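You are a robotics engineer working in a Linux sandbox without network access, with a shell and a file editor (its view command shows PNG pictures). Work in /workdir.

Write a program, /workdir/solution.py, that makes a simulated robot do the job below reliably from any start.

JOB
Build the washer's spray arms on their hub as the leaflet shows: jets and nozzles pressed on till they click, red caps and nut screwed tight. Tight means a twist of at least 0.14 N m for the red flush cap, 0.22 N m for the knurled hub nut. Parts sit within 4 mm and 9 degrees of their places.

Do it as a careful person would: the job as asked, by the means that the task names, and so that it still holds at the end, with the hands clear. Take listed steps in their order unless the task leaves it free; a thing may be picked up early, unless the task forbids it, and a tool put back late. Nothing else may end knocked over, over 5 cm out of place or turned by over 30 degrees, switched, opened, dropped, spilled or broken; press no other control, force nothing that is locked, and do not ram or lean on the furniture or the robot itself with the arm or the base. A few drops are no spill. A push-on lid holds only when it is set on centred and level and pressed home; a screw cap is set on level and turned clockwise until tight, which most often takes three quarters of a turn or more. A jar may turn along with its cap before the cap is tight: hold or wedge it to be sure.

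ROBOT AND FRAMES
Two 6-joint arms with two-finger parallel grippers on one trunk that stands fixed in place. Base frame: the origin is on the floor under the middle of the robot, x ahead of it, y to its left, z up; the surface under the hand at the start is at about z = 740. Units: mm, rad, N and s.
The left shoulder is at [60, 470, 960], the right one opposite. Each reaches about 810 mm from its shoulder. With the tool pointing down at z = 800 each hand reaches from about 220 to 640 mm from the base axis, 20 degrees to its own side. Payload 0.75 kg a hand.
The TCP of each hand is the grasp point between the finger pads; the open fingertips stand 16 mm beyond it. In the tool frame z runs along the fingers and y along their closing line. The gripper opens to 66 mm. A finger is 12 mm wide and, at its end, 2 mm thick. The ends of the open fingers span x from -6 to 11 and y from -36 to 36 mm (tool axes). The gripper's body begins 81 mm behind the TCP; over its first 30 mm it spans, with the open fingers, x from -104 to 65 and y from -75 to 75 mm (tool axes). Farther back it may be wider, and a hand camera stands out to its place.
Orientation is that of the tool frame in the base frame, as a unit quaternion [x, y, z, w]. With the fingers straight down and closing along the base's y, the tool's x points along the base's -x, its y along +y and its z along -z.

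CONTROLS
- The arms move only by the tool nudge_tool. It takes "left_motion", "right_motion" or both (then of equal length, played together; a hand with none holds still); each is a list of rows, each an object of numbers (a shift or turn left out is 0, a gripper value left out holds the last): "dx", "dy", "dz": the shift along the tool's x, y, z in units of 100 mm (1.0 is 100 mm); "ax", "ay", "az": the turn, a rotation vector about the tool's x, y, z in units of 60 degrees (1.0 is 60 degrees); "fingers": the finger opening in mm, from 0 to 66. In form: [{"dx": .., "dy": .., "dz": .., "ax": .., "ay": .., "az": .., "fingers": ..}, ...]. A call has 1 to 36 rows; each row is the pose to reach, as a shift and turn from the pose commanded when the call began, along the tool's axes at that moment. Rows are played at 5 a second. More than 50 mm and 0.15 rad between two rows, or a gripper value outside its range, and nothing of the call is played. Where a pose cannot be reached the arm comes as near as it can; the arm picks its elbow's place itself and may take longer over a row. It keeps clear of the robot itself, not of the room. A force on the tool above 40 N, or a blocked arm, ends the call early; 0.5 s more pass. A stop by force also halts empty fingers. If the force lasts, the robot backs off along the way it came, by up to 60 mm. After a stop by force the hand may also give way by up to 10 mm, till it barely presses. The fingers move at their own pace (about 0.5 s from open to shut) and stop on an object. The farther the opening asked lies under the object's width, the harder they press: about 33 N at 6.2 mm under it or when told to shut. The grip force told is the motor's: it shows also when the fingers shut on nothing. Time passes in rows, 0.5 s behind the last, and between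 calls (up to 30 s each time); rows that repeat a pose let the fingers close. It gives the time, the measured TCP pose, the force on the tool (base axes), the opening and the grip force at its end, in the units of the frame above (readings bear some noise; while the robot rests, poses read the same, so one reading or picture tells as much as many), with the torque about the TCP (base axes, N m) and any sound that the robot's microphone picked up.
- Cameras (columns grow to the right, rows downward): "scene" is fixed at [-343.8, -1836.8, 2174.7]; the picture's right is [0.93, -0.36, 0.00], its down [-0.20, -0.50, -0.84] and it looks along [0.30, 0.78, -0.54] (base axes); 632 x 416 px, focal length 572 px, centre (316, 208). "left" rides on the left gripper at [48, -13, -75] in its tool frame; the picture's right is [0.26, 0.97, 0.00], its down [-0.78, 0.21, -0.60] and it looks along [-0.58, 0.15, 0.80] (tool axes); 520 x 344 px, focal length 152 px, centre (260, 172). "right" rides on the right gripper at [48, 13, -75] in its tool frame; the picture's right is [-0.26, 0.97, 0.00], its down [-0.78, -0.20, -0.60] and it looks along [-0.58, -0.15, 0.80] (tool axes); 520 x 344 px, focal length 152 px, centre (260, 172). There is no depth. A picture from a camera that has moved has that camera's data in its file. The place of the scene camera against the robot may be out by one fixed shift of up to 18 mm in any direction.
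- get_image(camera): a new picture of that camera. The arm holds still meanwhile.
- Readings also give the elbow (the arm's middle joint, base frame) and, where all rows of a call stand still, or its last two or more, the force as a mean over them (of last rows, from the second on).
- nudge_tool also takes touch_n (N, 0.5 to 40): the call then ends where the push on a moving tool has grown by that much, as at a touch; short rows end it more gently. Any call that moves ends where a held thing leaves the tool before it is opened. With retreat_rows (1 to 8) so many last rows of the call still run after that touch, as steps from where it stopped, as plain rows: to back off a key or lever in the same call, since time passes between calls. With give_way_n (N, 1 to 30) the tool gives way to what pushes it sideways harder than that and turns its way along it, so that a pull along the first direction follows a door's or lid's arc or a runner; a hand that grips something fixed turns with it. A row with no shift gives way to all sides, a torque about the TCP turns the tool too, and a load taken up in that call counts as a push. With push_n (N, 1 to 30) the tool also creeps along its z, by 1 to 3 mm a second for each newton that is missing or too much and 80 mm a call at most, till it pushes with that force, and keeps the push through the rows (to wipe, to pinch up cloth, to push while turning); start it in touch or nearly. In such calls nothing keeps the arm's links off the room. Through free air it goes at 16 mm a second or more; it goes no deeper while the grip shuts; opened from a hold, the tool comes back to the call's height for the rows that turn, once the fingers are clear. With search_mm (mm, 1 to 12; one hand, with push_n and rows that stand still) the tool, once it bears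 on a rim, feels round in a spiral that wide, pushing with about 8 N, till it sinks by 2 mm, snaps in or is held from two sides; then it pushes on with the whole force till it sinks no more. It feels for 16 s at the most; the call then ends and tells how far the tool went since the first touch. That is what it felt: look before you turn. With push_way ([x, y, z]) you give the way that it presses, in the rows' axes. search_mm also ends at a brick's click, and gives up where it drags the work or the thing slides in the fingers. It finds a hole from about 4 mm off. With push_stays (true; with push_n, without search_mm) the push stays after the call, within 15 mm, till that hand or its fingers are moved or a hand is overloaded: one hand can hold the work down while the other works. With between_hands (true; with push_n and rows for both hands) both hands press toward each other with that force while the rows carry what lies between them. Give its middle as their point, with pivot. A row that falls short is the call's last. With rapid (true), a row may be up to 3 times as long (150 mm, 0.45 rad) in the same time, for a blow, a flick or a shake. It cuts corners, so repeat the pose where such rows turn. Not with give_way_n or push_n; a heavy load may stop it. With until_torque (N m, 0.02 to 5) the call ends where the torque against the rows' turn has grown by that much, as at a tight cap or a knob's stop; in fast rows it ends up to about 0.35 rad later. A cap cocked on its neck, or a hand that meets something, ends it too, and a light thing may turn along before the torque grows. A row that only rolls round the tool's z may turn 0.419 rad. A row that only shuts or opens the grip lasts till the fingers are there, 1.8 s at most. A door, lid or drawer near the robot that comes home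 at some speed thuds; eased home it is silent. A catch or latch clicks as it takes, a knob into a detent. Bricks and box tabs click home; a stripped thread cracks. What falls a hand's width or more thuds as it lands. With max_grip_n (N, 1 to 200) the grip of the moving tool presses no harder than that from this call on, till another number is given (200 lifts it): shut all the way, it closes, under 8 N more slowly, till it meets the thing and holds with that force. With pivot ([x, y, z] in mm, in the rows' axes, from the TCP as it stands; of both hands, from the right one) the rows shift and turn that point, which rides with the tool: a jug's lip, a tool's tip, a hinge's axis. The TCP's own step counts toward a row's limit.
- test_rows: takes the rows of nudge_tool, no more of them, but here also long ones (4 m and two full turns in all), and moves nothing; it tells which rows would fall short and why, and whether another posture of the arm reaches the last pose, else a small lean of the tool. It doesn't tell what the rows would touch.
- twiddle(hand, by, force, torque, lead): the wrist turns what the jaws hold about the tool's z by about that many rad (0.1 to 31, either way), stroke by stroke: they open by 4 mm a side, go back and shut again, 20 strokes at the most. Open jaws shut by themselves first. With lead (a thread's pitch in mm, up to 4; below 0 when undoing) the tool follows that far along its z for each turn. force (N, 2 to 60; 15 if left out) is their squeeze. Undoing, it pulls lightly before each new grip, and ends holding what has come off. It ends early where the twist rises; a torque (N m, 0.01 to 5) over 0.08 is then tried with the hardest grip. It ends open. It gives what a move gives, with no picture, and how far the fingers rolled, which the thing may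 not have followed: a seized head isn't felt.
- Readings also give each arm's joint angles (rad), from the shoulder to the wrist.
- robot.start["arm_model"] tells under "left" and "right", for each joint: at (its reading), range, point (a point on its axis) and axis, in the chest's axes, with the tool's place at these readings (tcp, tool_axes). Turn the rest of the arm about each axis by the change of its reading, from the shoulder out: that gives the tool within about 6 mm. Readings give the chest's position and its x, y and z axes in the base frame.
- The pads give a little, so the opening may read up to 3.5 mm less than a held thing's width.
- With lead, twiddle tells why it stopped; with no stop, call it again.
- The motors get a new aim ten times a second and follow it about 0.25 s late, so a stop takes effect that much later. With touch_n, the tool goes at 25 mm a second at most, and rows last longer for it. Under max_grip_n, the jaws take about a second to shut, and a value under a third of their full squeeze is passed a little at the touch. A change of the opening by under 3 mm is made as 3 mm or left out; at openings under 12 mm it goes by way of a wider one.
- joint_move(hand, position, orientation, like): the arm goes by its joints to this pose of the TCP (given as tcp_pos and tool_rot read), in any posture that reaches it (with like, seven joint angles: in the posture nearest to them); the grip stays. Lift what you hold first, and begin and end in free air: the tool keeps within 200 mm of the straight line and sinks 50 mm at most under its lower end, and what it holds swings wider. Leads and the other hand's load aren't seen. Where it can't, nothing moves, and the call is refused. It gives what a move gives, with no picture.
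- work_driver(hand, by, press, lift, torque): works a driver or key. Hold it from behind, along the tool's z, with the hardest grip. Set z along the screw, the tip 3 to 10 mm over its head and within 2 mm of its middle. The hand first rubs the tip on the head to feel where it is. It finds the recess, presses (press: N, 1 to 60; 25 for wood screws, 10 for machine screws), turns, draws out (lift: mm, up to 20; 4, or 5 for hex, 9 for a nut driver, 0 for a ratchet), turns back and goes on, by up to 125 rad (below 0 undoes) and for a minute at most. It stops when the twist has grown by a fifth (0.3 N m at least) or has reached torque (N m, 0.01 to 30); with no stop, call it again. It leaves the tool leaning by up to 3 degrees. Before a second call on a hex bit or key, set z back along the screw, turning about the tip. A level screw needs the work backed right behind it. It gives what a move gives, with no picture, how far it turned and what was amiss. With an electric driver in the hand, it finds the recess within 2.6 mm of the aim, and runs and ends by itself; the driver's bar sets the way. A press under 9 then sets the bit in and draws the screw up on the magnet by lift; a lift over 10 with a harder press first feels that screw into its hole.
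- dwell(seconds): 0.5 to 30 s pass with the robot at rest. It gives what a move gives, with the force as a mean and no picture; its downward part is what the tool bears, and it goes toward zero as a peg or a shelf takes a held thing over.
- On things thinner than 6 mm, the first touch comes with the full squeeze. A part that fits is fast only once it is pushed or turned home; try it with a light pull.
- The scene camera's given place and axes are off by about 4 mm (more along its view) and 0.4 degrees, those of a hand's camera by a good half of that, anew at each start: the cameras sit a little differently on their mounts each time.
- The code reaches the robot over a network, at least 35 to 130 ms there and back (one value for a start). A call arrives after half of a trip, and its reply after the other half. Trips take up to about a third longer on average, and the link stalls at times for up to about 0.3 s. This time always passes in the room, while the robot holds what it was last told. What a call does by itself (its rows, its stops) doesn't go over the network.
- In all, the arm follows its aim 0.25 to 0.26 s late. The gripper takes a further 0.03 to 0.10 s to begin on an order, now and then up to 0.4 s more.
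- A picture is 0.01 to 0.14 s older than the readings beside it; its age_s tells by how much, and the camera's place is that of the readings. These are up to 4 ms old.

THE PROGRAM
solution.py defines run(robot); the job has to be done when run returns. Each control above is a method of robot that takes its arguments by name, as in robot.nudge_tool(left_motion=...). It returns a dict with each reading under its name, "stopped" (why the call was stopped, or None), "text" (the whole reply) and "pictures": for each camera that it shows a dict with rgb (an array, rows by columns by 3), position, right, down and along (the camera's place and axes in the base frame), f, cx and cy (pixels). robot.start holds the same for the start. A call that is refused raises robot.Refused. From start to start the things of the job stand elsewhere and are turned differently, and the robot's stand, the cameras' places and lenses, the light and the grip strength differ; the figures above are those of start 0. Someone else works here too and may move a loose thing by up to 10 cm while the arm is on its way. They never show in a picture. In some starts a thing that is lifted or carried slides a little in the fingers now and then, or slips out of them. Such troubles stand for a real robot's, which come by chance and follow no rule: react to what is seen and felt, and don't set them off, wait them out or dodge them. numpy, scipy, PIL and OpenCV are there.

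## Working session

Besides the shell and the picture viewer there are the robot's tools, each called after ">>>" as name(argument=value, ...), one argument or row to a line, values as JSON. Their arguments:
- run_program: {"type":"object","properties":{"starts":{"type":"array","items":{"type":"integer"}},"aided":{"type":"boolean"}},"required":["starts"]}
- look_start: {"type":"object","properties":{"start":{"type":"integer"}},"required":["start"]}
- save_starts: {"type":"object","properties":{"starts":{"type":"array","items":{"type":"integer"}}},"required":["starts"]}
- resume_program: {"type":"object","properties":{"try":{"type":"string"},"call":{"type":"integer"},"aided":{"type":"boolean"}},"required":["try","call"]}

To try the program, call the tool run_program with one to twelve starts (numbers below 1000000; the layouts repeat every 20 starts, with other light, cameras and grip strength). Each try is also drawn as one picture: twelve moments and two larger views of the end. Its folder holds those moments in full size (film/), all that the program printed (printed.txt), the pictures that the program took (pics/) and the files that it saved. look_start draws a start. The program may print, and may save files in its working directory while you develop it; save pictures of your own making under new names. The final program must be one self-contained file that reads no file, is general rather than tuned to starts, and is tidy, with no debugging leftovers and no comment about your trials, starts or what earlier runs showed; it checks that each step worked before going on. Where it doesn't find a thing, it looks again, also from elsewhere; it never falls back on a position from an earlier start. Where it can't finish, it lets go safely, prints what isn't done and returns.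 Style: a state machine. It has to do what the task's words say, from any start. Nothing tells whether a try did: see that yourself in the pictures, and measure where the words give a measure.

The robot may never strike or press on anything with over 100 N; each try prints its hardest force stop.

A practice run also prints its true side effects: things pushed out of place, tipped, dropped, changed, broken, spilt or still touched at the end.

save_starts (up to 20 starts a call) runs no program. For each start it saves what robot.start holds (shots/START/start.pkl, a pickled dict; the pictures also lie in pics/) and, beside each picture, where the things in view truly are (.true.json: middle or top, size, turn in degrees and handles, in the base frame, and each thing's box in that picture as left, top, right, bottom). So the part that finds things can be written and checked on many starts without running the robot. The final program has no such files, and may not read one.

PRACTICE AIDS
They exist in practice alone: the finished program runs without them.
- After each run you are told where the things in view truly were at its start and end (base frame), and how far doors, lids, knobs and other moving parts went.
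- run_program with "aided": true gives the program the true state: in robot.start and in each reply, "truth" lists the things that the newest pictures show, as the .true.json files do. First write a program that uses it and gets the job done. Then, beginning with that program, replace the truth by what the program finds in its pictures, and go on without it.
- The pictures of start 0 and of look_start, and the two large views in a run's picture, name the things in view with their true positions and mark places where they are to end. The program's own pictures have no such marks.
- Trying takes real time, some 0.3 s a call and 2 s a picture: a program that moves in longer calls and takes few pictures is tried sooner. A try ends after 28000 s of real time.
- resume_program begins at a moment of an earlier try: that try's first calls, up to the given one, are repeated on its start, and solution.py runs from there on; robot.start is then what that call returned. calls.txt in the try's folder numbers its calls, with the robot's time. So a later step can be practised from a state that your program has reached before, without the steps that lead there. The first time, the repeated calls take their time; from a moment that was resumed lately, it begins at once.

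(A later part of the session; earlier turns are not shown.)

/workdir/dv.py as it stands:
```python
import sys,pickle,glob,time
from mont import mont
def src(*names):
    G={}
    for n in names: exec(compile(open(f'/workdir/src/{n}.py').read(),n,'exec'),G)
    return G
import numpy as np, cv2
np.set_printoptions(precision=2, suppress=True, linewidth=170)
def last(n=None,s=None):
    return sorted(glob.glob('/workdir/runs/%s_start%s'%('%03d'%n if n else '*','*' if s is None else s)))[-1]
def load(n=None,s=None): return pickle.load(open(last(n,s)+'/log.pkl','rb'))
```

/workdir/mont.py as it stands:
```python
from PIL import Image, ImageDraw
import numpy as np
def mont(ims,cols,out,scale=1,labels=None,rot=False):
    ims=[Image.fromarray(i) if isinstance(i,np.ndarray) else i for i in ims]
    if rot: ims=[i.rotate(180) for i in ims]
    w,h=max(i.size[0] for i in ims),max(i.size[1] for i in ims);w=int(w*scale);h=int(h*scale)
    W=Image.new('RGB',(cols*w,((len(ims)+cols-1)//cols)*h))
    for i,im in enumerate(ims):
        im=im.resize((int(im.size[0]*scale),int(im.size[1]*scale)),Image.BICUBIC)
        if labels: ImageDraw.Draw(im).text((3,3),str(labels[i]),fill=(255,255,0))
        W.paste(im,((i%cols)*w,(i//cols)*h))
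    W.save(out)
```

>>> run_program(
  starts=[65,66,68,69,71,72,73,75,76,77,78,79],
)

```text
start 65: the program ran to its end; ended at 1957 s after 1213 calls; force stops 0; side effects: none; picture: runs/056_start65/film.png
truly, at the start (base frame, mm): grey wash arm middle [490.0, 195.0, 756.0], turned 0.0 degrees; black rinse arm middle [466.0, -279.0, 752.0], turned -1.0 degrees; green spacer middle [573.0, -32.0, 753.0], turned -82.0 degrees; white thrust ring middle [362.0, -36.0, 744.0], turned -151.0 degrees; white thrust ring middle [409.0, 343.0, 744.0], turned 110.0 degrees; blue jet middle [375.0, 76.0, 749.0], turned 155.0 degrees; blue jet middle [331.0, 307.0, 749.0], turned 96.0 degrees; blue jet middle [304.0, 61.0, 749.0], turned -26.0 degrees; red flush cap middle [360.0, 29.0, 748.0], turned -79.0 degrees; red flush cap middle [587.0, 297.0, 748.0], turned -148.0 degrees; yellow nozzle middle [557.0, -137.0, 748.0], turned -61.0 degrees; yellow nozzle middle [332.0, -341.0, 748.0], turned -55.0 degrees; yellow nozzle middle [341.0, -155.0, 748.0], turned -108.0 degrees; knurled hub nut middle [415.0, -171.0, 748.0], turned 171.0 degrees
truly, at the end (base frame, mm): grey wash arm middle [470.0, -50.0, 795.0], turned -90.0 degrees; black rinse arm middle [470.0, -50.0, 841.0], turned 1.0 degrees; white thrust ring middle [470.0, -50.0, 849.0], turned 138.0 degrees; blue jet middle [470.0, 45.0, 812.0], turned 160.0 degrees; blue jet middle [470.0, 0.0, 812.0], turned 88.0 degrees; blue jet middle [471.0, -145.0, 812.0], turned 37.0 degrees; blue jet middle [470.0, -100.0, 812.0], turned -35.0 degrees; red flush cap middle [471.0, -203.0, 811.0], turned -102.0 degrees; red flush cap middle [470.0, 103.0, 811.0], turned -172.0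 degrees; yellow nozzle middle [520.0, -49.0, 854.0], turned 166.0 degrees; yellow nozzle middle [420.0, -51.0, 854.0], turned -108.0 degrees; knurled hub nut middle [470.0, -50.0, 862.0], turned -159.0 degrees; red clip middle [400.0, -665.0, 752.0], turned -90.0 degrees; blue stacking post middle [470.0, -670.0, 775.0], turned -90.0 degrees; green divider middle [465.0, -736.0, 776.0], turned 0.0 degrees; blue stacking post middle [540.0, -670.0, 775.0], turned -90.0 degrees
The spray arms are built.

start 66: the program did not end by itself; ended at 818 s after 378 calls; force stops 0; side effects: none; picture: runs/056_start66/film.png
truly, at the start (base frame, mm): grey wash arm middle [520.0, 195.0, 756.0], turned 0.0 degrees; black rinse arm middle [454.0, -433.0, 752.0], turned 74.0 degrees; green spacer middle [540.0, 95.0, 753.0], turned -23.0 degrees; white thrust ring middle [634.0, -93.0, 744.0], turned -130.0 degrees; white thrust ring middle [376.0, 57.0, 744.0], turned 114.0 degrees; blue jet middle [426.0, 348.0, 749.0], turned -169.0 degrees; blue jet middle [550.0, 257.0, 749.0], turned 124.0 degrees; blue jet middle [435.0, 104.0, 749.0], turned -48.0 degrees; blue jet middle [482.0, 299.0, 749.0], turned -157.0 degrees; red flush cap middle [418.0, 272.0, 748.0], turned 114.0 degrees; red flush cap middle [587.0, 341.0, 748.0], turned -102.0 degrees; yellow nozzle middle [428.0, -94.0, 748.0], turned 102.0 degrees; yellow nozzle middle [408.0, -171.0, 748.0], turned -52.0 degrees; yellow nozzle middle [496.0, -242.0, 748.0], turned -113.0 degrees; yellow nozzle middle [701.0, -355.0, 748.0], turned 120.0 degrees; yellow nozzle middle [561.0, -209.0, 748.0], turned -5.0 degrees
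truly, at the end (base frame, mm): grey wash arm middle [339.0, 259.0, 756.0], turned -89.0 degrees; black rinse arm middle [454.0, -433.0, 752.0], turned 74.0 degrees; green spacer middle [374.0, 27.0, 753.0], turned -40.0 degrees; blue jet middle [435.0, 104.0, 749.0], turned -48.0 degrees; red flush cap middle [415.0, 460.0, 748.0], turned 129.0 degrees; yellow nozzle middle [428.0, -94.0, 748.0], turned 102.0 degrees; yellow nozzle middle [408.0, -171.0, 748.0], turned -52.0 degrees; yellow nozzle middle [701.0, -355.0, 748.0], turned 120.0 degrees; yellow nozzle middle [333.0, -250.0, 748.0], turned 6.0 degrees; knurled hub nut middle [334.0, -130.0, 748.0], turned -30.0 degrees; red clip middle [450.0, -665.0, 752.0], turned -90.0 degrees; blue stacking post middle [520.0, -670.0, 775.0], turned -90.0 degrees; green divider middle [515.0, -736.0, 776.0], turned 0.0 degrees; blue tray middle [510.0, 720.0, 755.0], turned -90.0 degrees; blue stacking post middle [590.0, -670.0, 775.0], turned -90.0 degrees; divider stand middle [515.0, -790.0, 753.0], turned -90.0 degrees
Not done: wash arm, blue jet, blue jet, blue jet, blue jet, red cap, red cap, green spacer, rinse arm, yellow nozzle, yellow nozzle, yellow nozzle, yellow nozzle, yellow nozzle, yellow nozzle, white ring, hub nut

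start 68: the program ran to its end; ended at 2172 s after 1337 calls; force stops 0; side effects: none; picture: runs/056_start68/film.png
truly, at the start (base frame, mm): grey wash arm middle [557.0, 400.0, 756.0], turned -5.0 degrees; black rinse arm middle [603.0, -274.0, 752.0], turned 1.0 degrees; green spacer middle [543.0, 83.0, 753.0], turned -147.0 degrees; white thrust ring middle [595.0, 0.0, 744.0], turned -29.0 degrees; white thrust ring middle [332.0, -15.0, 744.0], turned 179.0 degrees; blue jet middle [342.0, 41.0, 749.0], turned 138.0 degrees; blue jet middle [291.0, 102.0, 749.0], turned -169.0 degrees; blue jet middle [427.0, 296.0, 749.0], turned 50.0 degrees; red flush cap middle [458.0, 75.0, 748.0], turned 103.0 degrees; red flush cap middle [508.0, 145.0, 748.0], turned -5.0 degrees; yellow nozzle middle [530.0, -168.0, 748.0], turned 88.0 degrees; yellow nozzle middle [455.0, -202.0, 748.0], turned 103.0 degrees; yellow nozzle middle [312.0, -368.0, 748.0], turned -107.0 degrees; yellow nozzle middle [328.0, -231.0, 748.0], turned -89.0 degrees; knurled hub nut middle [398.0, -188.0, 748.0], turned -101.0 degrees
truly, at the end (base frame, mm): grey wash arm middle [470.0, -50.0, 795.0], turned -91.0 degrees; black rinse arm middle [470.0, -50.0, 841.0], turned 0.0 degrees; white thrust ring middle [470.0, -51.0, 849.0], turned -157.0 degrees; blue jet middle [470.0, -100.0, 812.0], turned 130.0 degrees; blue jet middle [471.0, 0.0, 812.0], turned -153.0 degrees; blue jet middle [471.0, 45.0, 812.0], turned -156.0 degrees; blue jet middle [469.0, -145.0, 812.0], turned -17.0 degrees; red flush cap middle [472.0, 103.0, 811.0], turned 104.0 degrees; red flush cap middle [469.0, -203.0, 811.0], turned 18.0 degrees; yellow nozzle middle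 [380.0, -50.0, 853.0], turned 120.0 degrees; yellow nozzle middle [560.0, -50.0, 853.0], turned -99.0 degrees; yellow nozzle middle [340.0, -49.0, 854.0], turned 160.0 degrees; yellow nozzle middle [520.0, -50.0, 853.0], turned -132.0 degrees; yellow nozzle middle [600.0, -50.0, 854.0], turned -33.0 degrees; knurled hub nut middle [470.0, -50.0, 862.0], turned -103.0 degrees; red clip middle [400.0, -665.0, 752.0], turned -90.0 degrees
green spacer: the green spacer is not where it was
The spray arms are built.

start 69: the program ran to its end; ended at 2173 s after 1306 calls; force stops 0; side effects: none; picture: runs/056_start69/film.png
truly, at the start (base frame, mm): grey wash arm middle [470.0, 245.0, 756.0], turned 0.0 degrees; black rinse arm middle [479.0, -257.0, 752.0], turned 2.0 degrees; green spacer middle [537.0, -165.0, 753.0], turned -24.0 degrees; white thrust ring middle [401.0, 338.0, 744.0], turned -37.0 degrees; white thrust ring middle [532.0, 134.0, 744.0], turned 17.0 degrees; blue jet middle [368.0, 44.0, 749.0], turned -35.0 degrees; blue jet middle [581.0, -63.0, 749.0], turned -140.0 degrees; blue jet middle [585.0, -21.0, 749.0], turned -4.0 degrees; blue jet middle [600.0, 306.0, 749.0], turned -48.0 degrees; red flush cap middle [534.0, 336.0, 748.0], turned 95.0 degrees; red flush cap middle [612.0, 55.0, 748.0], turned 150.0 degrees; yellow nozzle middle [453.0, -122.0, 748.0], turned 122.0 degrees; yellow nozzle middle [339.0, -110.0, 748.0], turned -177.0 degrees; yellow nozzle middle [301.0, -47.0, 748.0], turned 55.0 degrees; yellow nozzle middle [476.0, 91.0, 748.0], turned -37.0 degrees; yellow nozzle middle [534.0, -328.0, 748.0], turned 93.0 degrees
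truly, at the end (base frame, mm): grey wash arm middle [470.0, 0.0, 795.0], turned -91.0 degrees; black rinse arm middle [470.0, 0.0, 841.0], turned 0.0 degrees; green spacer middle [471.0, 0.0, 816.0], turned -72.0 degrees; white thrust ring middle [471.0, 0.0, 849.0], turned -5.0 degrees; blue jet middle [471.0, 50.0, 812.0], turned -28.0 degrees; blue jet middle [470.0, -50.0, 812.0], turned -132.0 degrees; blue jet middle [469.0, -95.0, 812.0], turned -48.0 degrees; blue jet middle [472.0, 95.0, 812.0], turned -74.0 degrees; red flush cap middle [472.0, 153.0, 811.0], turned 70.0 degrees; red flush cap middle [468.0, -153.0, 811.0], turned 141.0 degrees; yellow nozzle middle [420.0, 1.0, 854.0], turned 141.0 degrees; yellow nozzle middle [600.0, 0.0, 854.0], turned 158.0 degrees; yellow nozzle middle [520.0, 0.0, 854.0], turned 150.0 degrees; knurled hub nut middle [470.0, 0.0, 862.0], turned 99.0 degrees; red clip middle [400.0, -615.0, 752.0], turned -90.0 degrees; blue stacking post middle [470.0, -620.0, 775.0], turned -90.0 degrees
wash arm: the yellow nozzle is not where it was
wash arm: it does not go on
wash arm: it does not go on
wash arm: it does not go on
wash arm: it does not go on
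The spray arms are built.

start 71: the program ran to its end; ended at 2087 s after 1293 calls; force stops 0; side effects: none; picture: runs/056_start71/film.png
truly, at the start (base frame, mm): grey wash arm middle [500.0, 247.0, 756.0], turned 3.0 degrees; black rinse arm middle [453.0, -256.0, 752.0], turned 8.0 degrees; green spacer middle [314.0, 39.0, 753.0], turned 44.0 degrees; white thrust ring middle [350.0, 318.0, 744.0], turned 176.0 degrees; white thrust ring middle [504.0, 113.0, 744.0], turned -159.0 degrees; blue jet middle [569.0, 180.0, 749.0], turned 152.0 degrees; blue jet middle [608.0, 415.0, 749.0], turned -165.0 degrees; blue jet middle [609.0, 127.0, 749.0], turned 117.0 degrees; blue jet middle [554.0, 395.0, 749.0], turned -49.0 degrees; red flush cap middle [320.0, 422.0, 748.0], turned -43.0 degrees; red flush cap middle [543.0, 339.0, 748.0], turned 162.0 degrees; yellow nozzle middle [484.0, -141.0, 748.0], turned -41.0 degrees; yellow nozzle middle [437.0, -189.0, 748.0], turned -2.0 degrees; yellow nozzle middle [726.0, -232.0, 748.0], turned -36.0 degrees; knurled hub nut middle [381.0, -103.0, 748.0], turned -19.0 degrees
truly, at the end (base frame, mm): grey wash arm middle [470.0, 0.0, 795.0], turned -90.0 degrees; black rinse arm middle [470.0, 0.0, 841.0], turned 0.0 degrees; white thrust ring middle [470.0, 0.0, 849.0], turned -118.0 degrees; blue jet middle [470.0, -95.0, 812.0], turned 158.0 degrees; blue jet middle [470.0, 50.0, 812.0], turned 154.0 degrees; blue jet middle [470.0, -50.0, 812.0], turned 69.0 degrees; blue jet middle [470.0, 95.0, 812.0], turned -82.0 degrees; red flush cap middle [470.0, -153.0, 811.0], turned -123.0 degrees; red flush cap middle [470.0, 153.0, 811.0], turned 138.0 degrees; yellow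 nozzle middle [420.0, 0.0, 854.0], turned -13.0 degrees; yellow nozzle middle [520.0, 0.0, 853.0], turned -128.0 degrees; yellow nozzle middle [600.0, 1.0, 854.0], turned 3.0 degrees; yellow nozzle middle [560.0, 1.0, 853.0], turned -60.0 degrees; red clip middle [400.0, -615.0, 752.0], turned -90.0 degrees; blue stacking post middle [470.0, -620.0, 775.0], turned -90.0 degrees; green divider middle [465.0, -686.0, 776.0], turned 0.0 degrees
white ring: it jams on the shaft
The spray arms are built.

start 72: the program ran to its end; ended at 2204 s after 1307 calls; force stops 0; side effects: none; picture: runs/056_start72/film.png
truly, at the start (base frame, mm): grey wash arm middle [453.0, 224.0, 756.0], turned -8.0 degrees; black rinse arm middle [470.0, -290.0, 752.0], turned 0.0 degrees; green spacer middle [646.0, -103.0, 753.0], turned -62.0 degrees; white thrust ring middle [455.0, -222.0, 744.0], turned -32.0 degrees; white thrust ring middle [314.0, -22.0, 744.0], turned -47.0 degrees; blue jet middle [423.0, 62.0, 749.0], turned 152.0 degrees; blue jet middle [289.0, 99.0, 749.0], turned 5.0 degrees; blue jet middle [574.0, 145.0, 749.0], turned -144.0 degrees; blue jet middle [372.0, -36.0, 749.0], turned -135.0 degrees; red flush cap middle [494.0, 78.0, 748.0], turned -115.0 degrees; red flush cap middle [440.0, 373.0, 748.0], turned -46.0 degrees; yellow nozzle middle [391.0, -363.0, 748.0], turned 120.0 degrees; yellow nozzle middle [422.0, -420.0, 748.0], turned -149.0 degrees; yellow nozzle middle [299.0, -137.0, 748.0], turned 83.0 degrees; knurled hub nut middle [530.0, -213.0, 748.0], turned -73.0 degrees
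truly, at the end (base frame, mm): grey wash arm middle [470.0, -50.0, 795.0], turned -90.0 degrees; black rinse arm middle [470.0, -50.0, 841.0], turned 0.0 degrees; green spacer middle [470.0, -50.0, 816.0], turned -23.0 degrees; white thrust ring middle [470.0, -49.0, 849.0], turned -122.0 degrees; blue jet middle [470.0, -145.0, 812.0], turned -179.0 degrees; blue jet middle [471.0, 45.0, 812.0], turned -153.0 degrees; blue jet middle [470.0, 0.0, 812.0], turned -123.0 degrees; red flush cap middle [470.0, -203.0, 811.0], turned 134.0 degrees; red flush cap middle [471.0, 103.0, 811.0], turned -74.0 degrees; yellow nozzle middle [420.0, -51.0, 854.0], turned 148.0 degrees; yellow nozzle middle [340.0, -51.0, 853.0], turned 73.0 degrees; yellow nozzle middle [380.0, -51.0, 854.0], turned 119.0 degrees; knurled hub nut middle [470.0, -50.0, 862.0], turned -165.0 degrees; red clip middle [400.0, -665.0, 752.0], turned -90.0 degrees; blue stacking post middle [470.0, -670.0, 775.0], turned -90.0 degrees; green divider middle [465.0, -736.0, 776.0], turned 0.0 degrees
The spray arms are built.

start 73: the program ran to its end; ended at 2028 s after 1261 calls; force stops 0; side effects: none; picture: runs/056_start73/film.png
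truly, at the start (base frame, mm): grey wash arm middle [449.0, 150.0, 756.0], turned -2.0 degrees; black rinse arm middle [394.0, -351.0, 752.0], turned -91.0 degrees; green spacer middle [562.0, -214.0, 753.0], turned -83.0 degrees; white thrust ring middle [283.0, 58.0, 744.0], turned 171.0 degrees; white thrust ring middle [359.0, -105.0, 744.0], turned -5.0 degrees; blue jet middle [495.0, 55.0, 749.0], turned 173.0 degrees; blue jet middle [588.0, 230.0, 749.0], turned -152.0 degrees; blue jet middle [541.0, 271.0, 749.0], turned 6.0 degrees; blue jet middle [448.0, 64.0, 749.0], turned -16.0 degrees; red flush cap middle [552.0, 355.0, 748.0], turned -153.0 degrees; red flush cap middle [389.0, 384.0, 748.0], turned 136.0 degrees; yellow nozzle middle [306.0, -409.0, 748.0], turned -16.0 degrees; knurled hub nut middle [584.0, -48.0, 748.0], turned 147.0 degrees
truly, at the end (base frame, mm): grey wash arm middle [470.0, -100.0, 795.0], turned -91.0 degrees; black rinse arm middle [470.0, -100.0, 841.0], turned 179.0 degrees; green spacer middle [471.0, -100.0, 816.0], turned -48.0 degrees; white thrust ring middle [469.0, -100.0, 849.0], turned -59.0 degrees; blue jet middle [470.0, -150.0, 812.0], turned 117.0 degrees; blue jet middle [469.0, -195.0, 812.0], turned -55.0 degrees; red flush cap middle [472.0, 53.0, 811.0], turned 174.0 degrees; red flush cap middle [469.0, -253.0, 811.0], turned 43.0 degrees; yellow nozzle middle [340.0, -99.0, 853.0], turned 41.0 degrees; red clip middle [400.0, -715.0, 752.0], turned -90.0 degrees; blue tray middle [460.0, 670.0, 755.0], turned -90.0 degrees; blue stacking post middle [470.0, -720.0, 775.0], turned -90.0 degrees; blue stacking post middle [540.0, -720.0, 775.0], turned -90.0 degrees; green divider middle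 [465.0, -786.0, 776.0], turned 0.0 degrees; divider stand middle [465.0, -840.0, 753.0], turned -90.0 degrees
blue jet: it stood on the rim
The spray arms are built.

start 75: the program ran to its end; ended at 2527 s after 1467 calls; force stops 0; side effects: none; picture: runs/056_start75/film.png
truly, at the start (base frame, mm): grey wash arm middle [520.0, 245.0, 756.0], turned 0.0 degrees; black rinse arm middle [360.0, -339.0, 752.0], turned -84.0 degrees; green spacer middle [507.0, -337.0, 753.0], turned 144.0 degrees; white thrust ring middle [433.0, 63.0, 744.0], turned -113.0 degrees; white thrust ring middle [432.0, 336.0, 744.0], turned 114.0 degrees; blue jet middle [693.0, 438.0, 749.0], turned 81.0 degrees; blue jet middle [515.0, 184.0, 749.0], turned -25.0 degrees; blue jet middle [531.0, 331.0, 749.0], turned -62.0 degrees; blue jet middle [363.0, 156.0, 749.0], turned -142.0 degrees; red flush cap middle [472.0, 440.0, 748.0], turned 81.0 degrees; red flush cap middle [536.0, 100.0, 748.0], turned 150.0 degrees; yellow nozzle middle [388.0, -154.0, 748.0], turned 83.0 degrees; yellow nozzle middle [400.0, -41.0, 748.0], turned 13.0 degrees; yellow nozzle middle [515.0, -228.0, 748.0], turned 124.0 degrees; yellow nozzle middle [515.0, -178.0, 748.0], turned -23.0 degrees; yellow nozzle middle [513.0, -139.0, 748.0], turned 120.0 degrees
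truly, at the end (base frame, mm): grey wash arm middle [520.0, 0.0, 795.0], turned -90.0 degrees; black rinse arm middle [520.0, 0.0, 841.0], turned -180.0 degrees; green spacer middle [520.0, 0.0, 816.0], turned -140.0 degrees; white thrust ring middle [520.0, 0.0, 849.0], turned 133.0 degrees; blue jet middle [520.0, 50.0, 812.0], turned 40.0 degrees; blue jet middle [520.0, -50.0, 812.0], turned -35.0 degrees; blue jet middle [520.0, 95.0, 812.0], turned -83.0 degrees; blue jet middle [521.0, -95.0, 812.0], turned -158.0 degrees; red flush cap middle [520.0, 153.0, 811.0], turned 48.0 degrees; red flush cap middle [521.0, -153.0, 811.0], turned 118.0 degrees; yellow nozzle middle [610.0, 0.0, 853.0], turned -45.0 degrees; yellow nozzle middle [470.0, 0.0, 853.0], turned -4.0 degrees; yellow nozzle middle [570.0, 0.0, 853.0], turned 139.0 degrees; yellow nozzle middle [650.0, 1.0, 854.0], turned -19.0 degrees; knurled hub nut middle [520.0, 0.0, 862.0], turned 7.0 degrees; red clip middle [450.0, -615.0, 752.0], turned -90.0 degrees
white ring: it jams on the shaft
yellow nozzle: it did not click
yellow nozzle: the yellow nozzle is not seen clearly
yellow nozzle: the yellow nozzle is not where it was
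The spray arms are built.

start 76: the program ran to its end; ended at 2254 s after 1358 calls; force stops 0; side effects: none; picture: runs/056_start76/film.png
truly, at the start (base frame, mm): grey wash arm middle [512.0, 200.0, 756.0], turned 1.0 degrees; black rinse arm middle [444.0, -225.0, 752.0], turned -7.0 degrees; green spacer middle [466.0, -340.0, 753.0], turned -111.0 degrees; white thrust ring middle [442.0, 118.0, 744.0], turned 132.0 degrees; white thrust ring middle [343.0, 290.0, 744.0], turned -8.0 degrees; blue jet middle [585.0, 91.0, 749.0], turned -1.0 degrees; blue jet middle [621.0, 272.0, 749.0], turned -107.0 degrees; blue jet middle [350.0, 105.0, 749.0], turned -43.0 degrees; red flush cap middle [291.0, 417.0, 748.0], turned 78.0 degrees; red flush cap middle [431.0, 284.0, 748.0], turned 127.0 degrees; yellow nozzle middle [526.0, -110.0, 748.0], turned -33.0 degrees; yellow nozzle middle [312.0, -81.0, 748.0], turned 171.0 degrees; yellow nozzle middle [561.0, -13.0, 748.0], turned -12.0 degrees; yellow nozzle middle [301.0, 29.0, 748.0], turned -53.0 degrees; yellow nozzle middle [287.0, -396.0, 748.0], turned -90.0 degrees; knurled hub nut middle [483.0, -421.0, 748.0], turned -26.0 degrees
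truly, at the end (base frame, mm): grey wash arm middle [470.0, 0.0, 795.0], turned -91.0 degrees; black rinse arm middle [470.0, 0.0, 841.0], turned 0.0 degrees; green spacer middle [470.0, 0.0, 816.0], turned -16.0 degrees; white thrust ring middle [469.0, 0.0, 849.0], turned -54.0 degrees; blue jet middle [469.0, -95.0, 812.0], turned 146.0 degrees; blue jet middle [470.0, -50.0, 812.0], turned -41.0 degrees; blue jet middle [472.0, 95.0, 812.0], turned -129.0 degrees; blue jet middle [471.0, 50.0, 812.0], turned -36.0 degrees; red flush cap middle [468.0, -153.0, 811.0], turned -11.0 degrees; red flush cap middle [472.0, 153.0, 811.0], turned 114.0 degrees; yellow nozzle middle [600.0, 1.0, 853.0], turned 152.0 degrees; yellow nozzle middle [560.0, 0.0, 853.0], turned -32.0 degrees; yellow nozzle middle [520.0, 0.0, 853.0], turned 67.0 degrees; yellow nozzle middle [420.0, 0.0, 853.0], turned -61.0 degrees; knurled hub nut middle [470.0, 0.0, 862.0], turned 37.0 degrees; red clip middle [400.0, -615.0, 752.0], turned -90.0 degrees
white ring: it jams on the shaft
green spacer: it jams on the shaft
The spray arms are built.

start 77: the program ran to its end; ended at 1962 s after 1229 calls; force stops 0; side effects: none; picture: runs/056_start77/film.png
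truly, at the start (base frame, mm): grey wash arm middle [506.0, 331.0, 756.0], turned 8.0 degrees; black rinse arm middle [431.0, -178.0, 752.0], turned 1.0 degrees; green spacer middle [369.0, 23.0, 753.0], turned 82.0 degrees; white thrust ring middle [601.0, 12.0, 744.0], turned -55.0 degrees; white thrust ring middle [489.0, -105.0, 744.0], turned -108.0 degrees; blue jet middle [443.0, 461.0, 749.0], turned 109.0 degrees; blue jet middle [406.0, 212.0, 749.0], turned -9.0 degrees; blue jet middle [541.0, 164.0, 749.0], turned 24.0 degrees; red flush cap middle [497.0, 244.0, 748.0], turned -27.0 degrees; red flush cap middle [316.0, 487.0, 748.0], turned 86.0 degrees; yellow nozzle middle [672.0, -247.0, 748.0], turned 59.0 degrees; yellow nozzle middle [440.0, -294.0, 748.0], turned 2.0 degrees; yellow nozzle middle [504.0, -373.0, 748.0], turned -53.0 degrees; yellow nozzle middle [575.0, -60.0, 748.0], turned -54.0 degrees; yellow nozzle middle [431.0, -401.0, 748.0], turned 54.0 degrees; knurled hub nut middle [297.0, 52.0, 748.0], turned -121.0 degrees
truly, at the end (base frame, mm): grey wash arm middle [470.0, 50.0, 795.0], turned -90.0 degrees; black rinse arm middle [470.0, 50.0, 841.0], turned -179.0 degrees; green spacer middle [470.0, 50.0, 816.0], turned 74.0 degrees; white thrust ring middle [471.0, 50.0, 849.0], turned -59.0 degrees; blue jet middle [471.0, 100.0, 812.0], turned 36.0 degrees; blue jet middle [470.0, 0.0, 812.0], turned 35.0 degrees; blue jet middle [470.0, -45.0, 812.0], turned 83.0 degrees; blue jet middle [471.0, 145.0, 812.0], turned 101.0 degrees; red flush cap middle [469.0, -103.0, 811.0], turned 2.0 degrees; red flush cap middle [471.0, 203.0, 811.0], turned 47.0 degrees; yellow nozzle middle [420.0, 49.0, 854.0], turned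 98.0 degrees; yellow nozzle middle [520.0, 50.0, 853.0], turned 62.0 degrees; yellow nozzle middle [600.0, 52.0, 854.0], turned 27.0 degrees; yellow nozzle middle [560.0, 51.0, 853.0], turned -24.0 degrees; knurled hub nut middle [470.0, 50.0, 862.0], turned 170.0 degrees; red clip middle [400.0, -565.0, 752.0], turned -90.0 degrees
red cap: it stood on the rim
red cap: it stood on the rim
yellow nozzle: it stood on the rim
The spray arms are built.

start 78: the program ran to its end; ended at 2043 s after 1280 calls; force stops 0; side effects: none; picture: runs/056_start78/film.png
truly, at the start (base frame, mm): grey wash arm middle [548.0, 318.0, 756.0], turned -1.0 degrees; black rinse arm middle [580.0, -216.0, 752.0], turned 13.0 degrees; green spacer middle [387.0, -46.0, 753.0], turned -170.0 degrees; white thrust ring middle [711.0, 229.0, 744.0], turned -101.0 degrees; white thrust ring middle [368.0, 75.0, 744.0], turned -95.0 degrees; blue jet middle [367.0, 418.0, 749.0], turned 61.0 degrees; blue jet middle [741.0, 454.0, 749.0], turned -171.0 degrees; blue jet middle [545.0, 379.0, 749.0], turned -100.0 degrees; red flush cap middle [388.0, 233.0, 748.0], turned -22.0 degrees; red flush cap middle [450.0, 479.0, 748.0], turned 6.0 degrees; yellow nozzle middle [478.0, -52.0, 748.0], turned 62.0 degrees; yellow nozzle middle [347.0, -254.0, 748.0], turned 13.0 degrees; yellow nozzle middle [459.0, -119.0, 748.0], turned 143.0 degrees; yellow nozzle middle [648.0, -50.0, 748.0], turned 157.0 degrees; knurled hub nut middle [454.0, 201.0, 748.0], turned 32.0 degrees
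truly, at the end (base frame, mm): grey wash arm middle [520.0, 50.0, 795.0], turned -90.0 degrees; black rinse arm middle [520.0, 50.0, 841.0], turned -180.0 degrees; green spacer middle [521.0, 50.0, 816.0], turned -171.0 degrees; white thrust ring middle [519.0, 50.0, 849.0], turned -73.0 degrees; blue jet middle [521.0, 0.0, 812.0], turned 103.0 degrees; blue jet middle [520.0, 145.0, 812.0], turned 28.0 degrees; blue jet middle [521.0, -45.0, 812.0], turned 158.0 degrees; blue jet middle [520.0, 100.0, 812.0], turned -142.0 degrees; red flush cap middle [522.0, -103.0, 811.0], turned -67.0 degrees; yellow nozzle middle [610.0, 50.0, 853.0], turned 33.0 degrees; yellow nozzle middle [470.0, 50.0, 854.0], turned -9.0 degrees; yellow nozzle middle [650.0, 51.0, 853.0], turned 162.0 degrees; yellow nozzle middle [570.0, 50.0, 853.0], turned 120.0 degrees; knurled hub nut middle [520.0, 50.0, 862.0], turned -27.0 degrees; red clip middle [450.0, -565.0, 752.0], turned -90.0 degrees; blue stacking post middle [520.0, -570.0, 775.0], turned -90.0 degrees
blue jet: the fingers shut to 0 mm
red cap: it stood on the rim
The spray arms are built.

start 79: the program ran to its end; ended at 1880 s after 1178 calls; force stops 0; side effects: none; picture: runs/056_start79/film.png
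truly, at the start (base frame, mm): grey wash arm middle [447.0, 299.0, 756.0], turned 0.0 degrees; black rinse arm middle [470.0, -167.0, 752.0], turned -8.0 degrees; green spacer middle [466.0, 160.0, 753.0], turned -161.0 degrees; white thrust ring middle [556.0, -37.0, 744.0], turned 47.0 degrees; white thrust ring middle [590.0, 117.0, 744.0], turned 122.0 degrees; blue jet middle [435.0, 513.0, 749.0], turned 134.0 degrees; blue jet middle [289.0, 367.0, 749.0], turned -56.0 degrees; blue jet middle [451.0, 381.0, 749.0], turned 57.0 degrees; blue jet middle [534.0, 64.0, 749.0], turned 121.0 degrees; red flush cap middle [319.0, 240.0, 748.0], turned -96.0 degrees; red flush cap middle [275.0, 454.0, 748.0], turned -170.0 degrees; yellow nozzle middle [334.0, -298.0, 748.0], turned 68.0 degrees; yellow nozzle middle [272.0, -52.0, 748.0], turned -42.0 degrees; yellow nozzle middle [268.0, -242.0, 748.0], turned 53.0 degrees; yellow nozzle middle [352.0, -83.0, 748.0], turned -140.0 degrees; yellow nozzle middle [344.0, -47.0, 748.0], turned -83.0 degrees
truly, at the end (base frame, mm): grey wash arm middle [420.0, 51.0, 795.0], turned -90.0 degrees; black rinse arm middle [420.0, 51.0, 841.0], turned -179.0 degrees; green spacer middle [419.0, 50.0, 816.0], turned -37.0 degrees; white thrust ring middle [420.0, 50.0, 849.0], turned 18.0 degrees; blue jet middle [420.0, 101.0, 812.0], turned 67.0 degrees; blue jet middle [420.0, 146.0, 812.0], turned -74.0 degrees; blue jet middle [421.0, 1.0, 812.0], turned -28.0 degrees; blue jet middle [421.0, -44.0, 812.0], turned 120.0 degrees; red flush cap middle [419.0, 204.0, 811.0], turned -91.0 degrees; red flush cap middle [421.0, -102.0, 811.0], turned -123.0 degrees; yellow nozzle middle [470.0, 51.0, 854.0], turned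 38.0 degrees; yellow nozzle middle [550.0, 52.0, 854.0], turned -133.0 degrees; yellow nozzle middle [370.0, 50.0, 854.0], turned 119.0 degrees; yellow nozzle middle [510.0, 52.0, 854.0], turned -119.0 degrees; knurled hub nut middle [420.0, 50.0, 862.0], turned 157.0 degrees; red clip middle [350.0, -565.0, 752.0], turned -90.0 degrees
yellow nozzle: it stood on the rim
yellow nozzle: it stood on the rim
The spray arms are built.
```

```bash
cd /workdir && ls runs/056_start66; cat runs/056_start66/printed.txt; tail -5 runs/056_start66/calls.txt; python3 tr.py 56 66 2>&1 | cut -c1-200 | tail -70
```

```text
calls.txt
film
film.png
log.pkl
pics
printed.txt
solution.py
Not done: wash arm, blue jet, blue jet, blue jet, blue jet, red cap, red cap, green spacer, rinse arm, yellow nozzle, yellow nozzle, yellow nozzle, yellow nozzle, yellow nozzle, yellow nozzle, white ring, hub nut
374 807.8 s nudge_tool
375 808.5 s nudge_tool
376 809.9 s nudge_tool
377 811.8 s nudge_tool
378 818.2 s nudge_tool
Traceback (most recent call last):
  File "/workdir/tr.py", line 5, in <module>
    L,N=load(int(a[0]),int(a[1])); lo=int(a[2]) if len(a)>2 else 0; hi=int(a[3]) if len(a)>3 else 10**9
        ~~~~^^^^^^^^^^^^^^^^^^^^^
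  File "/workdir/dv.py", line 11, in load
    def load(n=None,s=None): return pickle.load(open(last(n,s)+'/log.pkl','rb'))
                                    ~~~~~~~~~~~^^^^^^^^^^^^^^^^^^^^^^^^^^^^^^^^^
EOFError: Ran out of input
```

View /workdir/runs/056_start66/film.png

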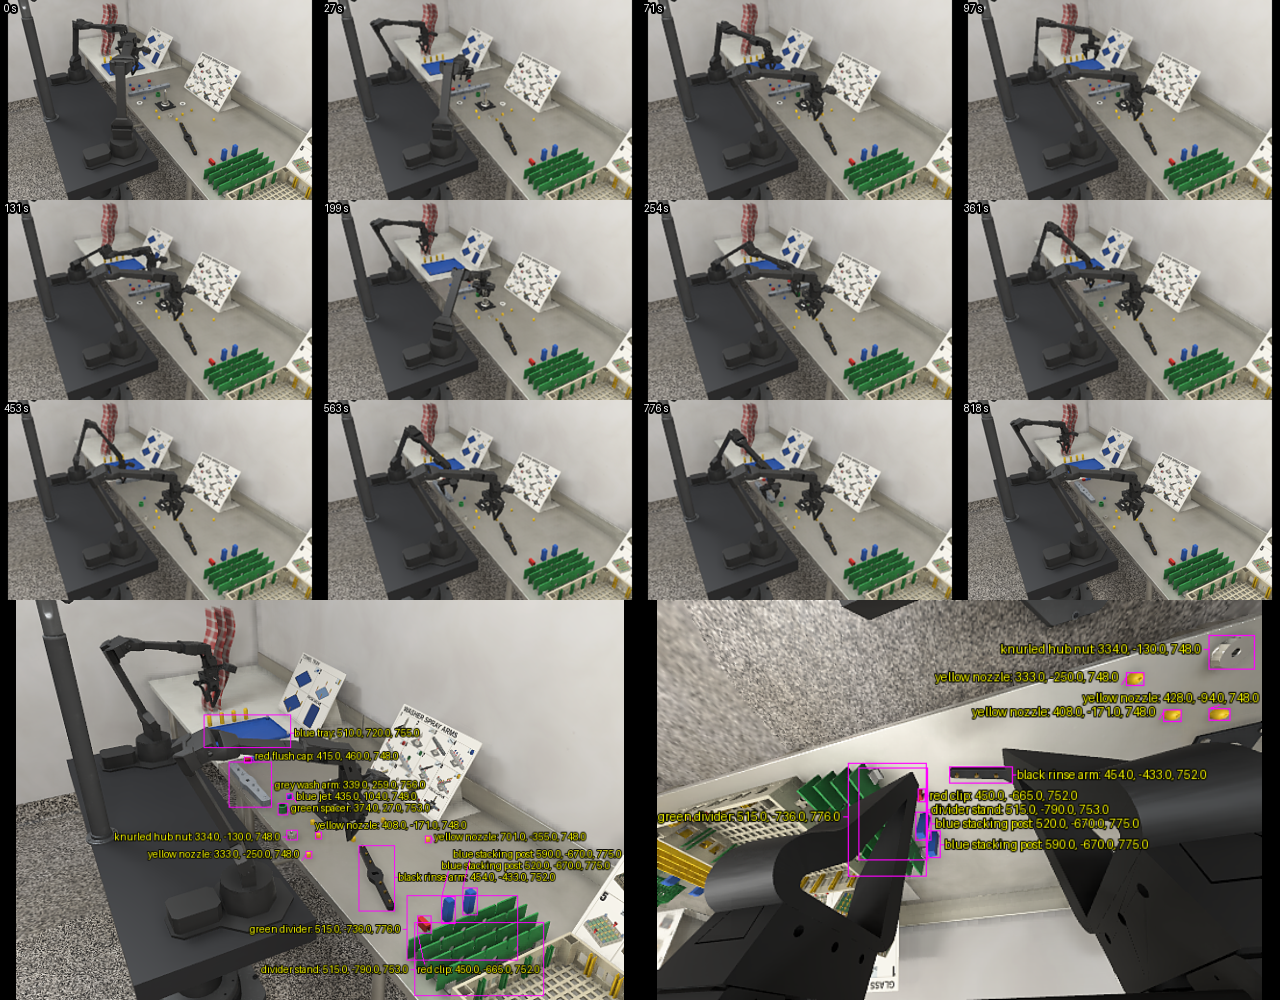

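```bash
cd /workdir && ls runs/056_start66/pics | grep png | tr '\n' ' '; ls -la runs/056_start66/log.pkl runs/056_start65/log.pkl; df -h /workdir | tail -1; free -m; cat runs/056_start66/pics/$(ls runs/056_start66/pics | grep json | tail -1)
```

```text
000_left.png 000_right.png 000_scene.png 009_right.png 011_right.png 014_right.png 016_right.png 019_right.png 021_right.png 024_right.png 026_right.png 029_right.png 031_right.png 034_right.png 036_right.png 041_left.png 043_left.png 046_left.png 048_left.png 051_left.png 053_left.png 056_left.png 058_left.png 061_left.png 063_left.png 066_left.png 068_left.png 071_left.png 073_left.png 076_left.png 078_left.png 081_left.png 085_right.png 088_right.png 090_right.png 092_right.png 095_right.png 098_right.png 100_right.png 108_right.png 110_right.png 126_right.png 128_right.png 136_right.png 145_left.png 147_left.png 158_left.png 168_right.png 170_right.png 177_right.png 194_left.png 196_left.png 199_left.png 201_left.png 203_left.png 205_left.png 215_left.png 217_left.png 220_left.png 222_left.png 224_left.png 226_left.png 236_left.png 238_left.png 240_left.png 243_left.png 245_left.png 247_left.png 257_left.png 259_left.png 261_left.png 263_left.png 265_left.png 268_left.png 270_left.png 289_left.png 291_left.png 293_left.png 303_left.png 305_left.png 307_left.png 317_left.png 319_left.png 321_left.png 331_left.png 333_left.png 335_left.png 345_left.png 347_left.png 349_left.png 359_left.png 361_left.png 363_left.png 373_left.png 375_left.png 377_left.png 386_left.png 388_left.png 391_left.png 400_left.png 402_left.png 404_left.png 414_left.png 416_left.png 418_left.png -rw-r--r-- 1 agent agent  49422355 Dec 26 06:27 runs/056_start65/log.pkl
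-rw-r--r-- 1 agent agent 162946529 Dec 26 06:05 runs/056_start66/log.pkl
/dev/vda        252G   11G   71G  14% /
               total        used        free      shared  buff/cache   available
Mem:            3984         524        2946          13         768        3459
Swap:              0           0           0
{"position": [361.9, 368.4, 1007.4], "right": [0.9974, 0.0351, -0.0629], "down": [0.0711, -0.6168, 0.7839], "along": [-0.0113, -0.7864, -0.6177], "f": 152.4, "cx": 260.0, "cy": 172.0, "age_s": 0.033}
```

```bash
cd /workdir && cat > /tmp/q.py <<'EOF'
import cv2,numpy as np
ns=[257,259,261,263,265,268,270,289,291,293,303,305,307,317,319,321]
ims=[]
for n in ns:
    im=cv2.imread('runs/056_start66/pics/%03d_left.png'%n); im=cv2.convertScaleAbs(im[:260,40:480],alpha=1.4); cv2.putText(im,str(n),(3,14),0,.5,(0,255,255),1); ims.append(im)
cv2.imwrite('v/pv.png',np.vstack([np.hstack(ims[i:i+4]) for i in range(0,16,4)]))
EOF
python3 /tmp/q.py; sed -n 225,275p runs/056_start66/calls.txt | tr '\n' ';'
```

```text
225 470.3 s get_image;226 473.3 s nudge_tool;227 473.3 s get_image;228 478.5 s nudge_tool;229 478.7 s get_image;230 485.3 s nudge_tool;231 485.3 s get_image;232 487.6 s nudge_tool;233 488.7 s nudge_tool;234 490.5 s nudge_tool;235 492.2 s nudge_tool;236 494.0 s nudge_tool;237 495.5 s nudge_tool;238 496.3 s nudge_tool;239 497.4 s nudge_tool;240 502.2 s nudge_tool;241 503.4 s nudge_tool;242 504.7 s nudge_tool;243 505.8 s nudge_tool;244 507.5 s nudge_tool;245 508.2 s nudge_tool;246 509.6 s nudge_tool;247 511.5 s nudge_tool;248 515.3 s nudge_tool;249 515.3 s get_image;250 518.9 s nudge_tool;251 519.0 s get_image;252 524.6 s nudge_tool;253 524.6 s get_image;254 532.5 s nudge_tool;255 534.3 s nudge_tool;256 535.8 s nudge_tool;257 536.8 s nudge_tool;258 537.5 s nudge_tool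;259 538.9 s nudge_tool;260 540.8 s nudge_tool;261 546.0 s nudge_tool;262 546.0 s get_image;263 549.4 s nudge_tool;264 549.4 s get_image;265 555.0 s nudge_tool;266 555.1 s get_image;267 562.7 s nudge_tool;268 564.5 s nudge_tool;269 566.0 s nudge_tool;270 567.6 s nudge_tool;271 568.3 s nudge_tool;272 569.7 s nudge_tool;273 571.6 s nudge_tool;274 576.6 s nudge_tool;275 576.7 s get_image;
```

View /workdir/v/pv.png

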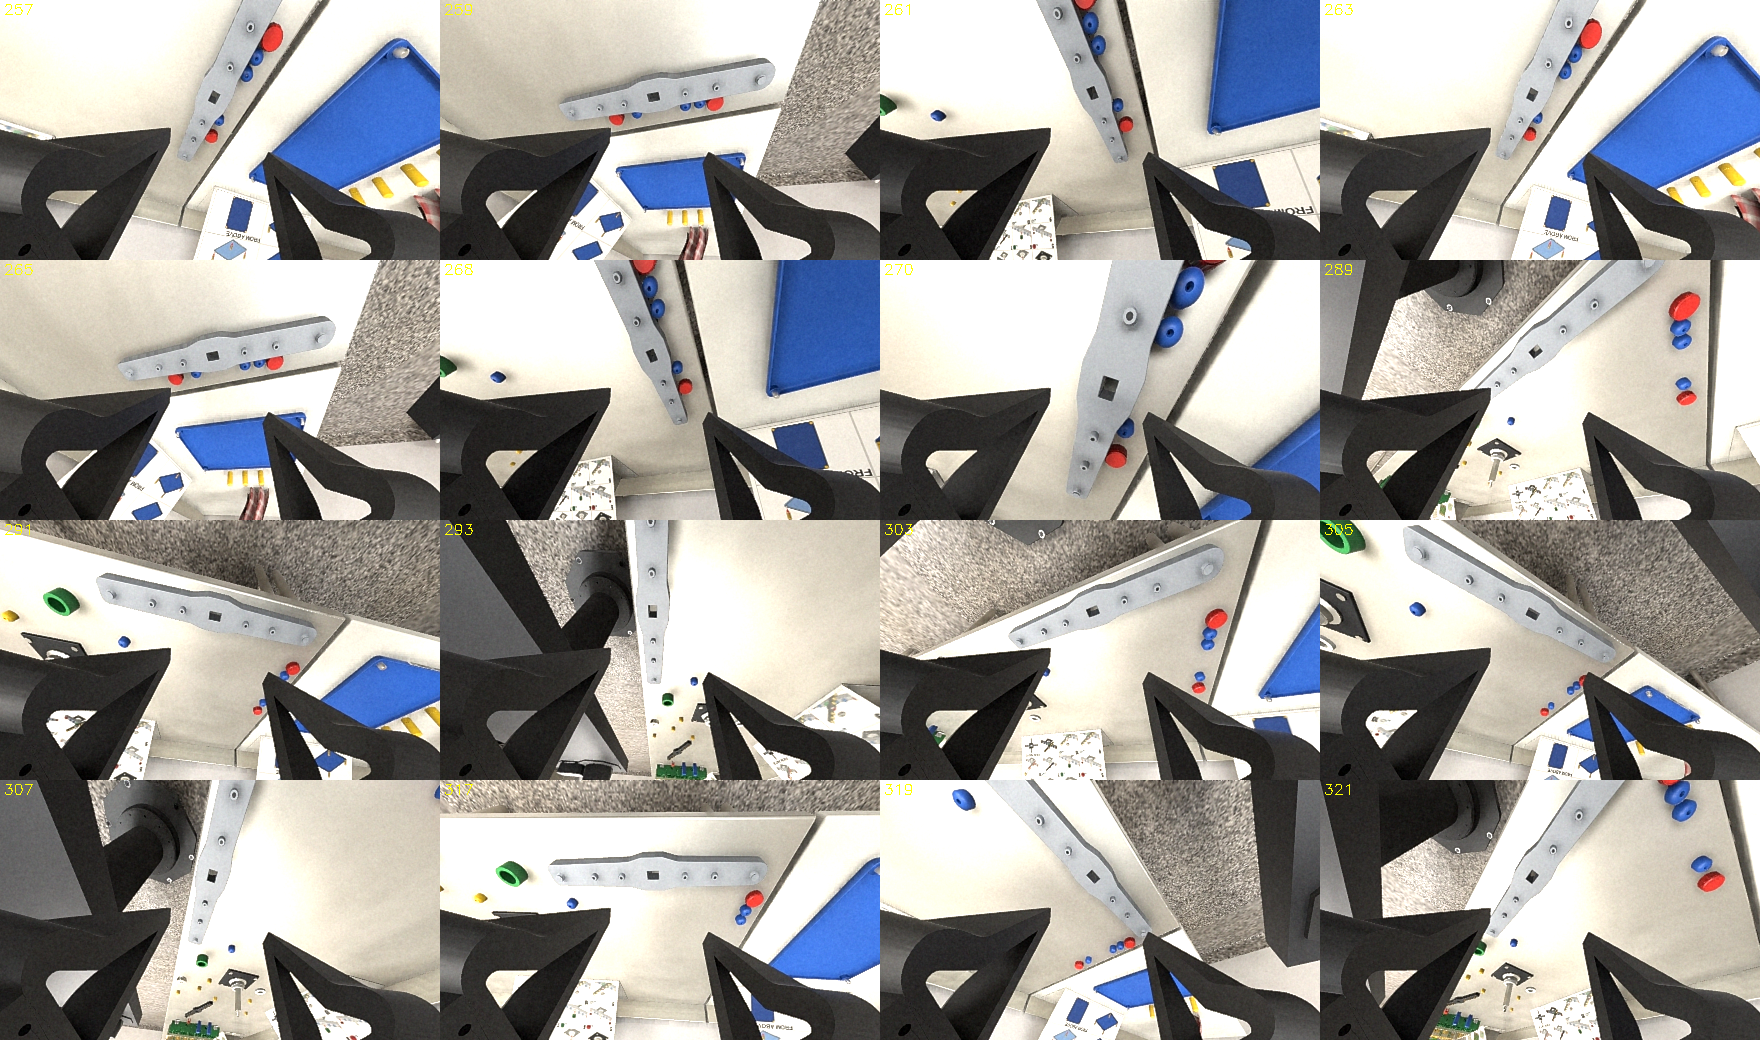

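```bash
cd /workdir && cat > /tmp/q.py <<'EOF'
from dv import *
L,N=load(56,66)
import collections
print(collections.Counter(t for i,t,k in N).most_common(6))
N=[n for n in N if n[1][1:] not in('fits_on_bench',)]
pickle.dump((L,N),open('runs/056_start66/log.pkl','wb'))
for i,t,k in N:
    if t[1:] in('choose','draw_out','search','examine','turn_up','fetch','put_down','line_up','set_aside','clear_the_way') and t[0]!='>':
        m=k['move']
        print(i,t,k['seat'],k['part'] and (k['part'][0],k['part'][1].round(),round(math.degrees(math.atan2(k['part'][2][1,0],k['part'][2][0,0]))),round(k['part'][3],2)), m and (round(m[0],1),m[1],round(math.degrees(m[2])),m[4][1].round()),k.get('error',''))
EOF
PYTHONPATH=.:$PYTHONPATH python3 /tmp/q.py | head -70
```

```text
Traceback (most recent call last):
  File "/tmp/q.py", line 2, in <module>
    L,N=load(56,66)
        ~~~~^^^^^^^
  File "/workdir/dv.py", line 11, in load
    def load(n=None,s=None): return pickle.load(open(last(n,s)+'/log.pkl','rb'))
                                    ~~~~~~~~~~~^^^^^^^^^^^^^^^^^^^^^^^^^^^^^^^^^
EOFError: Ran out of input
```

```bash
cd /workdir && cat > /tmp/q0.py <<'EOF'
import pickle,sys
u=pickle._Unpickler(open('runs/056_start66/log.pkl','rb'))
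try: u.load()
except Exception as e: print(repr(e))
st=u.metastack[0] if u.metastack else u.stack
print([ (type(x),len(x)) for x in st[:3]])
L,N=st[0],st[1]
N=[n for n in N if n[1][1:] not in('fits_on_bench',)]
print(len(L),len(N),N[-1][:2])
pickle.dump((L,N),open('/tmp/log66.pkl','wb'))
EOF
time python3 /tmp/q0.py && cp /tmp/log66.pkl runs/056_start66/log.pkl && PYTHONPATH=.:$PYTHONPATH python3 /tmp/q.py | head -60
```

```text
EOFError()
[(<class 'list'>, 379), (<class 'list'>, 30000)]
379 736 (266, '>by_way_of_bench')
[('adjust', 226), ('drive', 166), ('>pose_to_see', 40), ('<pose_to_see', 40), ('>look_from', 14), ('<look_from', 14)]
real	0m18.562s
user	0m17.429s
sys	0m1.232s
Traceback (most recent call last):
  File "/tmp/q.py", line 10, in <module>
    print(i,t,k['seat'],k['part'] and (k['part'][0],k['part'][1].round(),round(math.degrees(math.atan2(k['part'][2][1,0],k['part'][2][0,0]))),round(k['part'][3],2)), m and (round(m[0],1),m[1],round(math.degrees(m[2])),m[4][1].round()),k.get('error',''))
                                                                               ^^^^
NameError: name 'math' is not defined. Did you forget to import 'math'?
```

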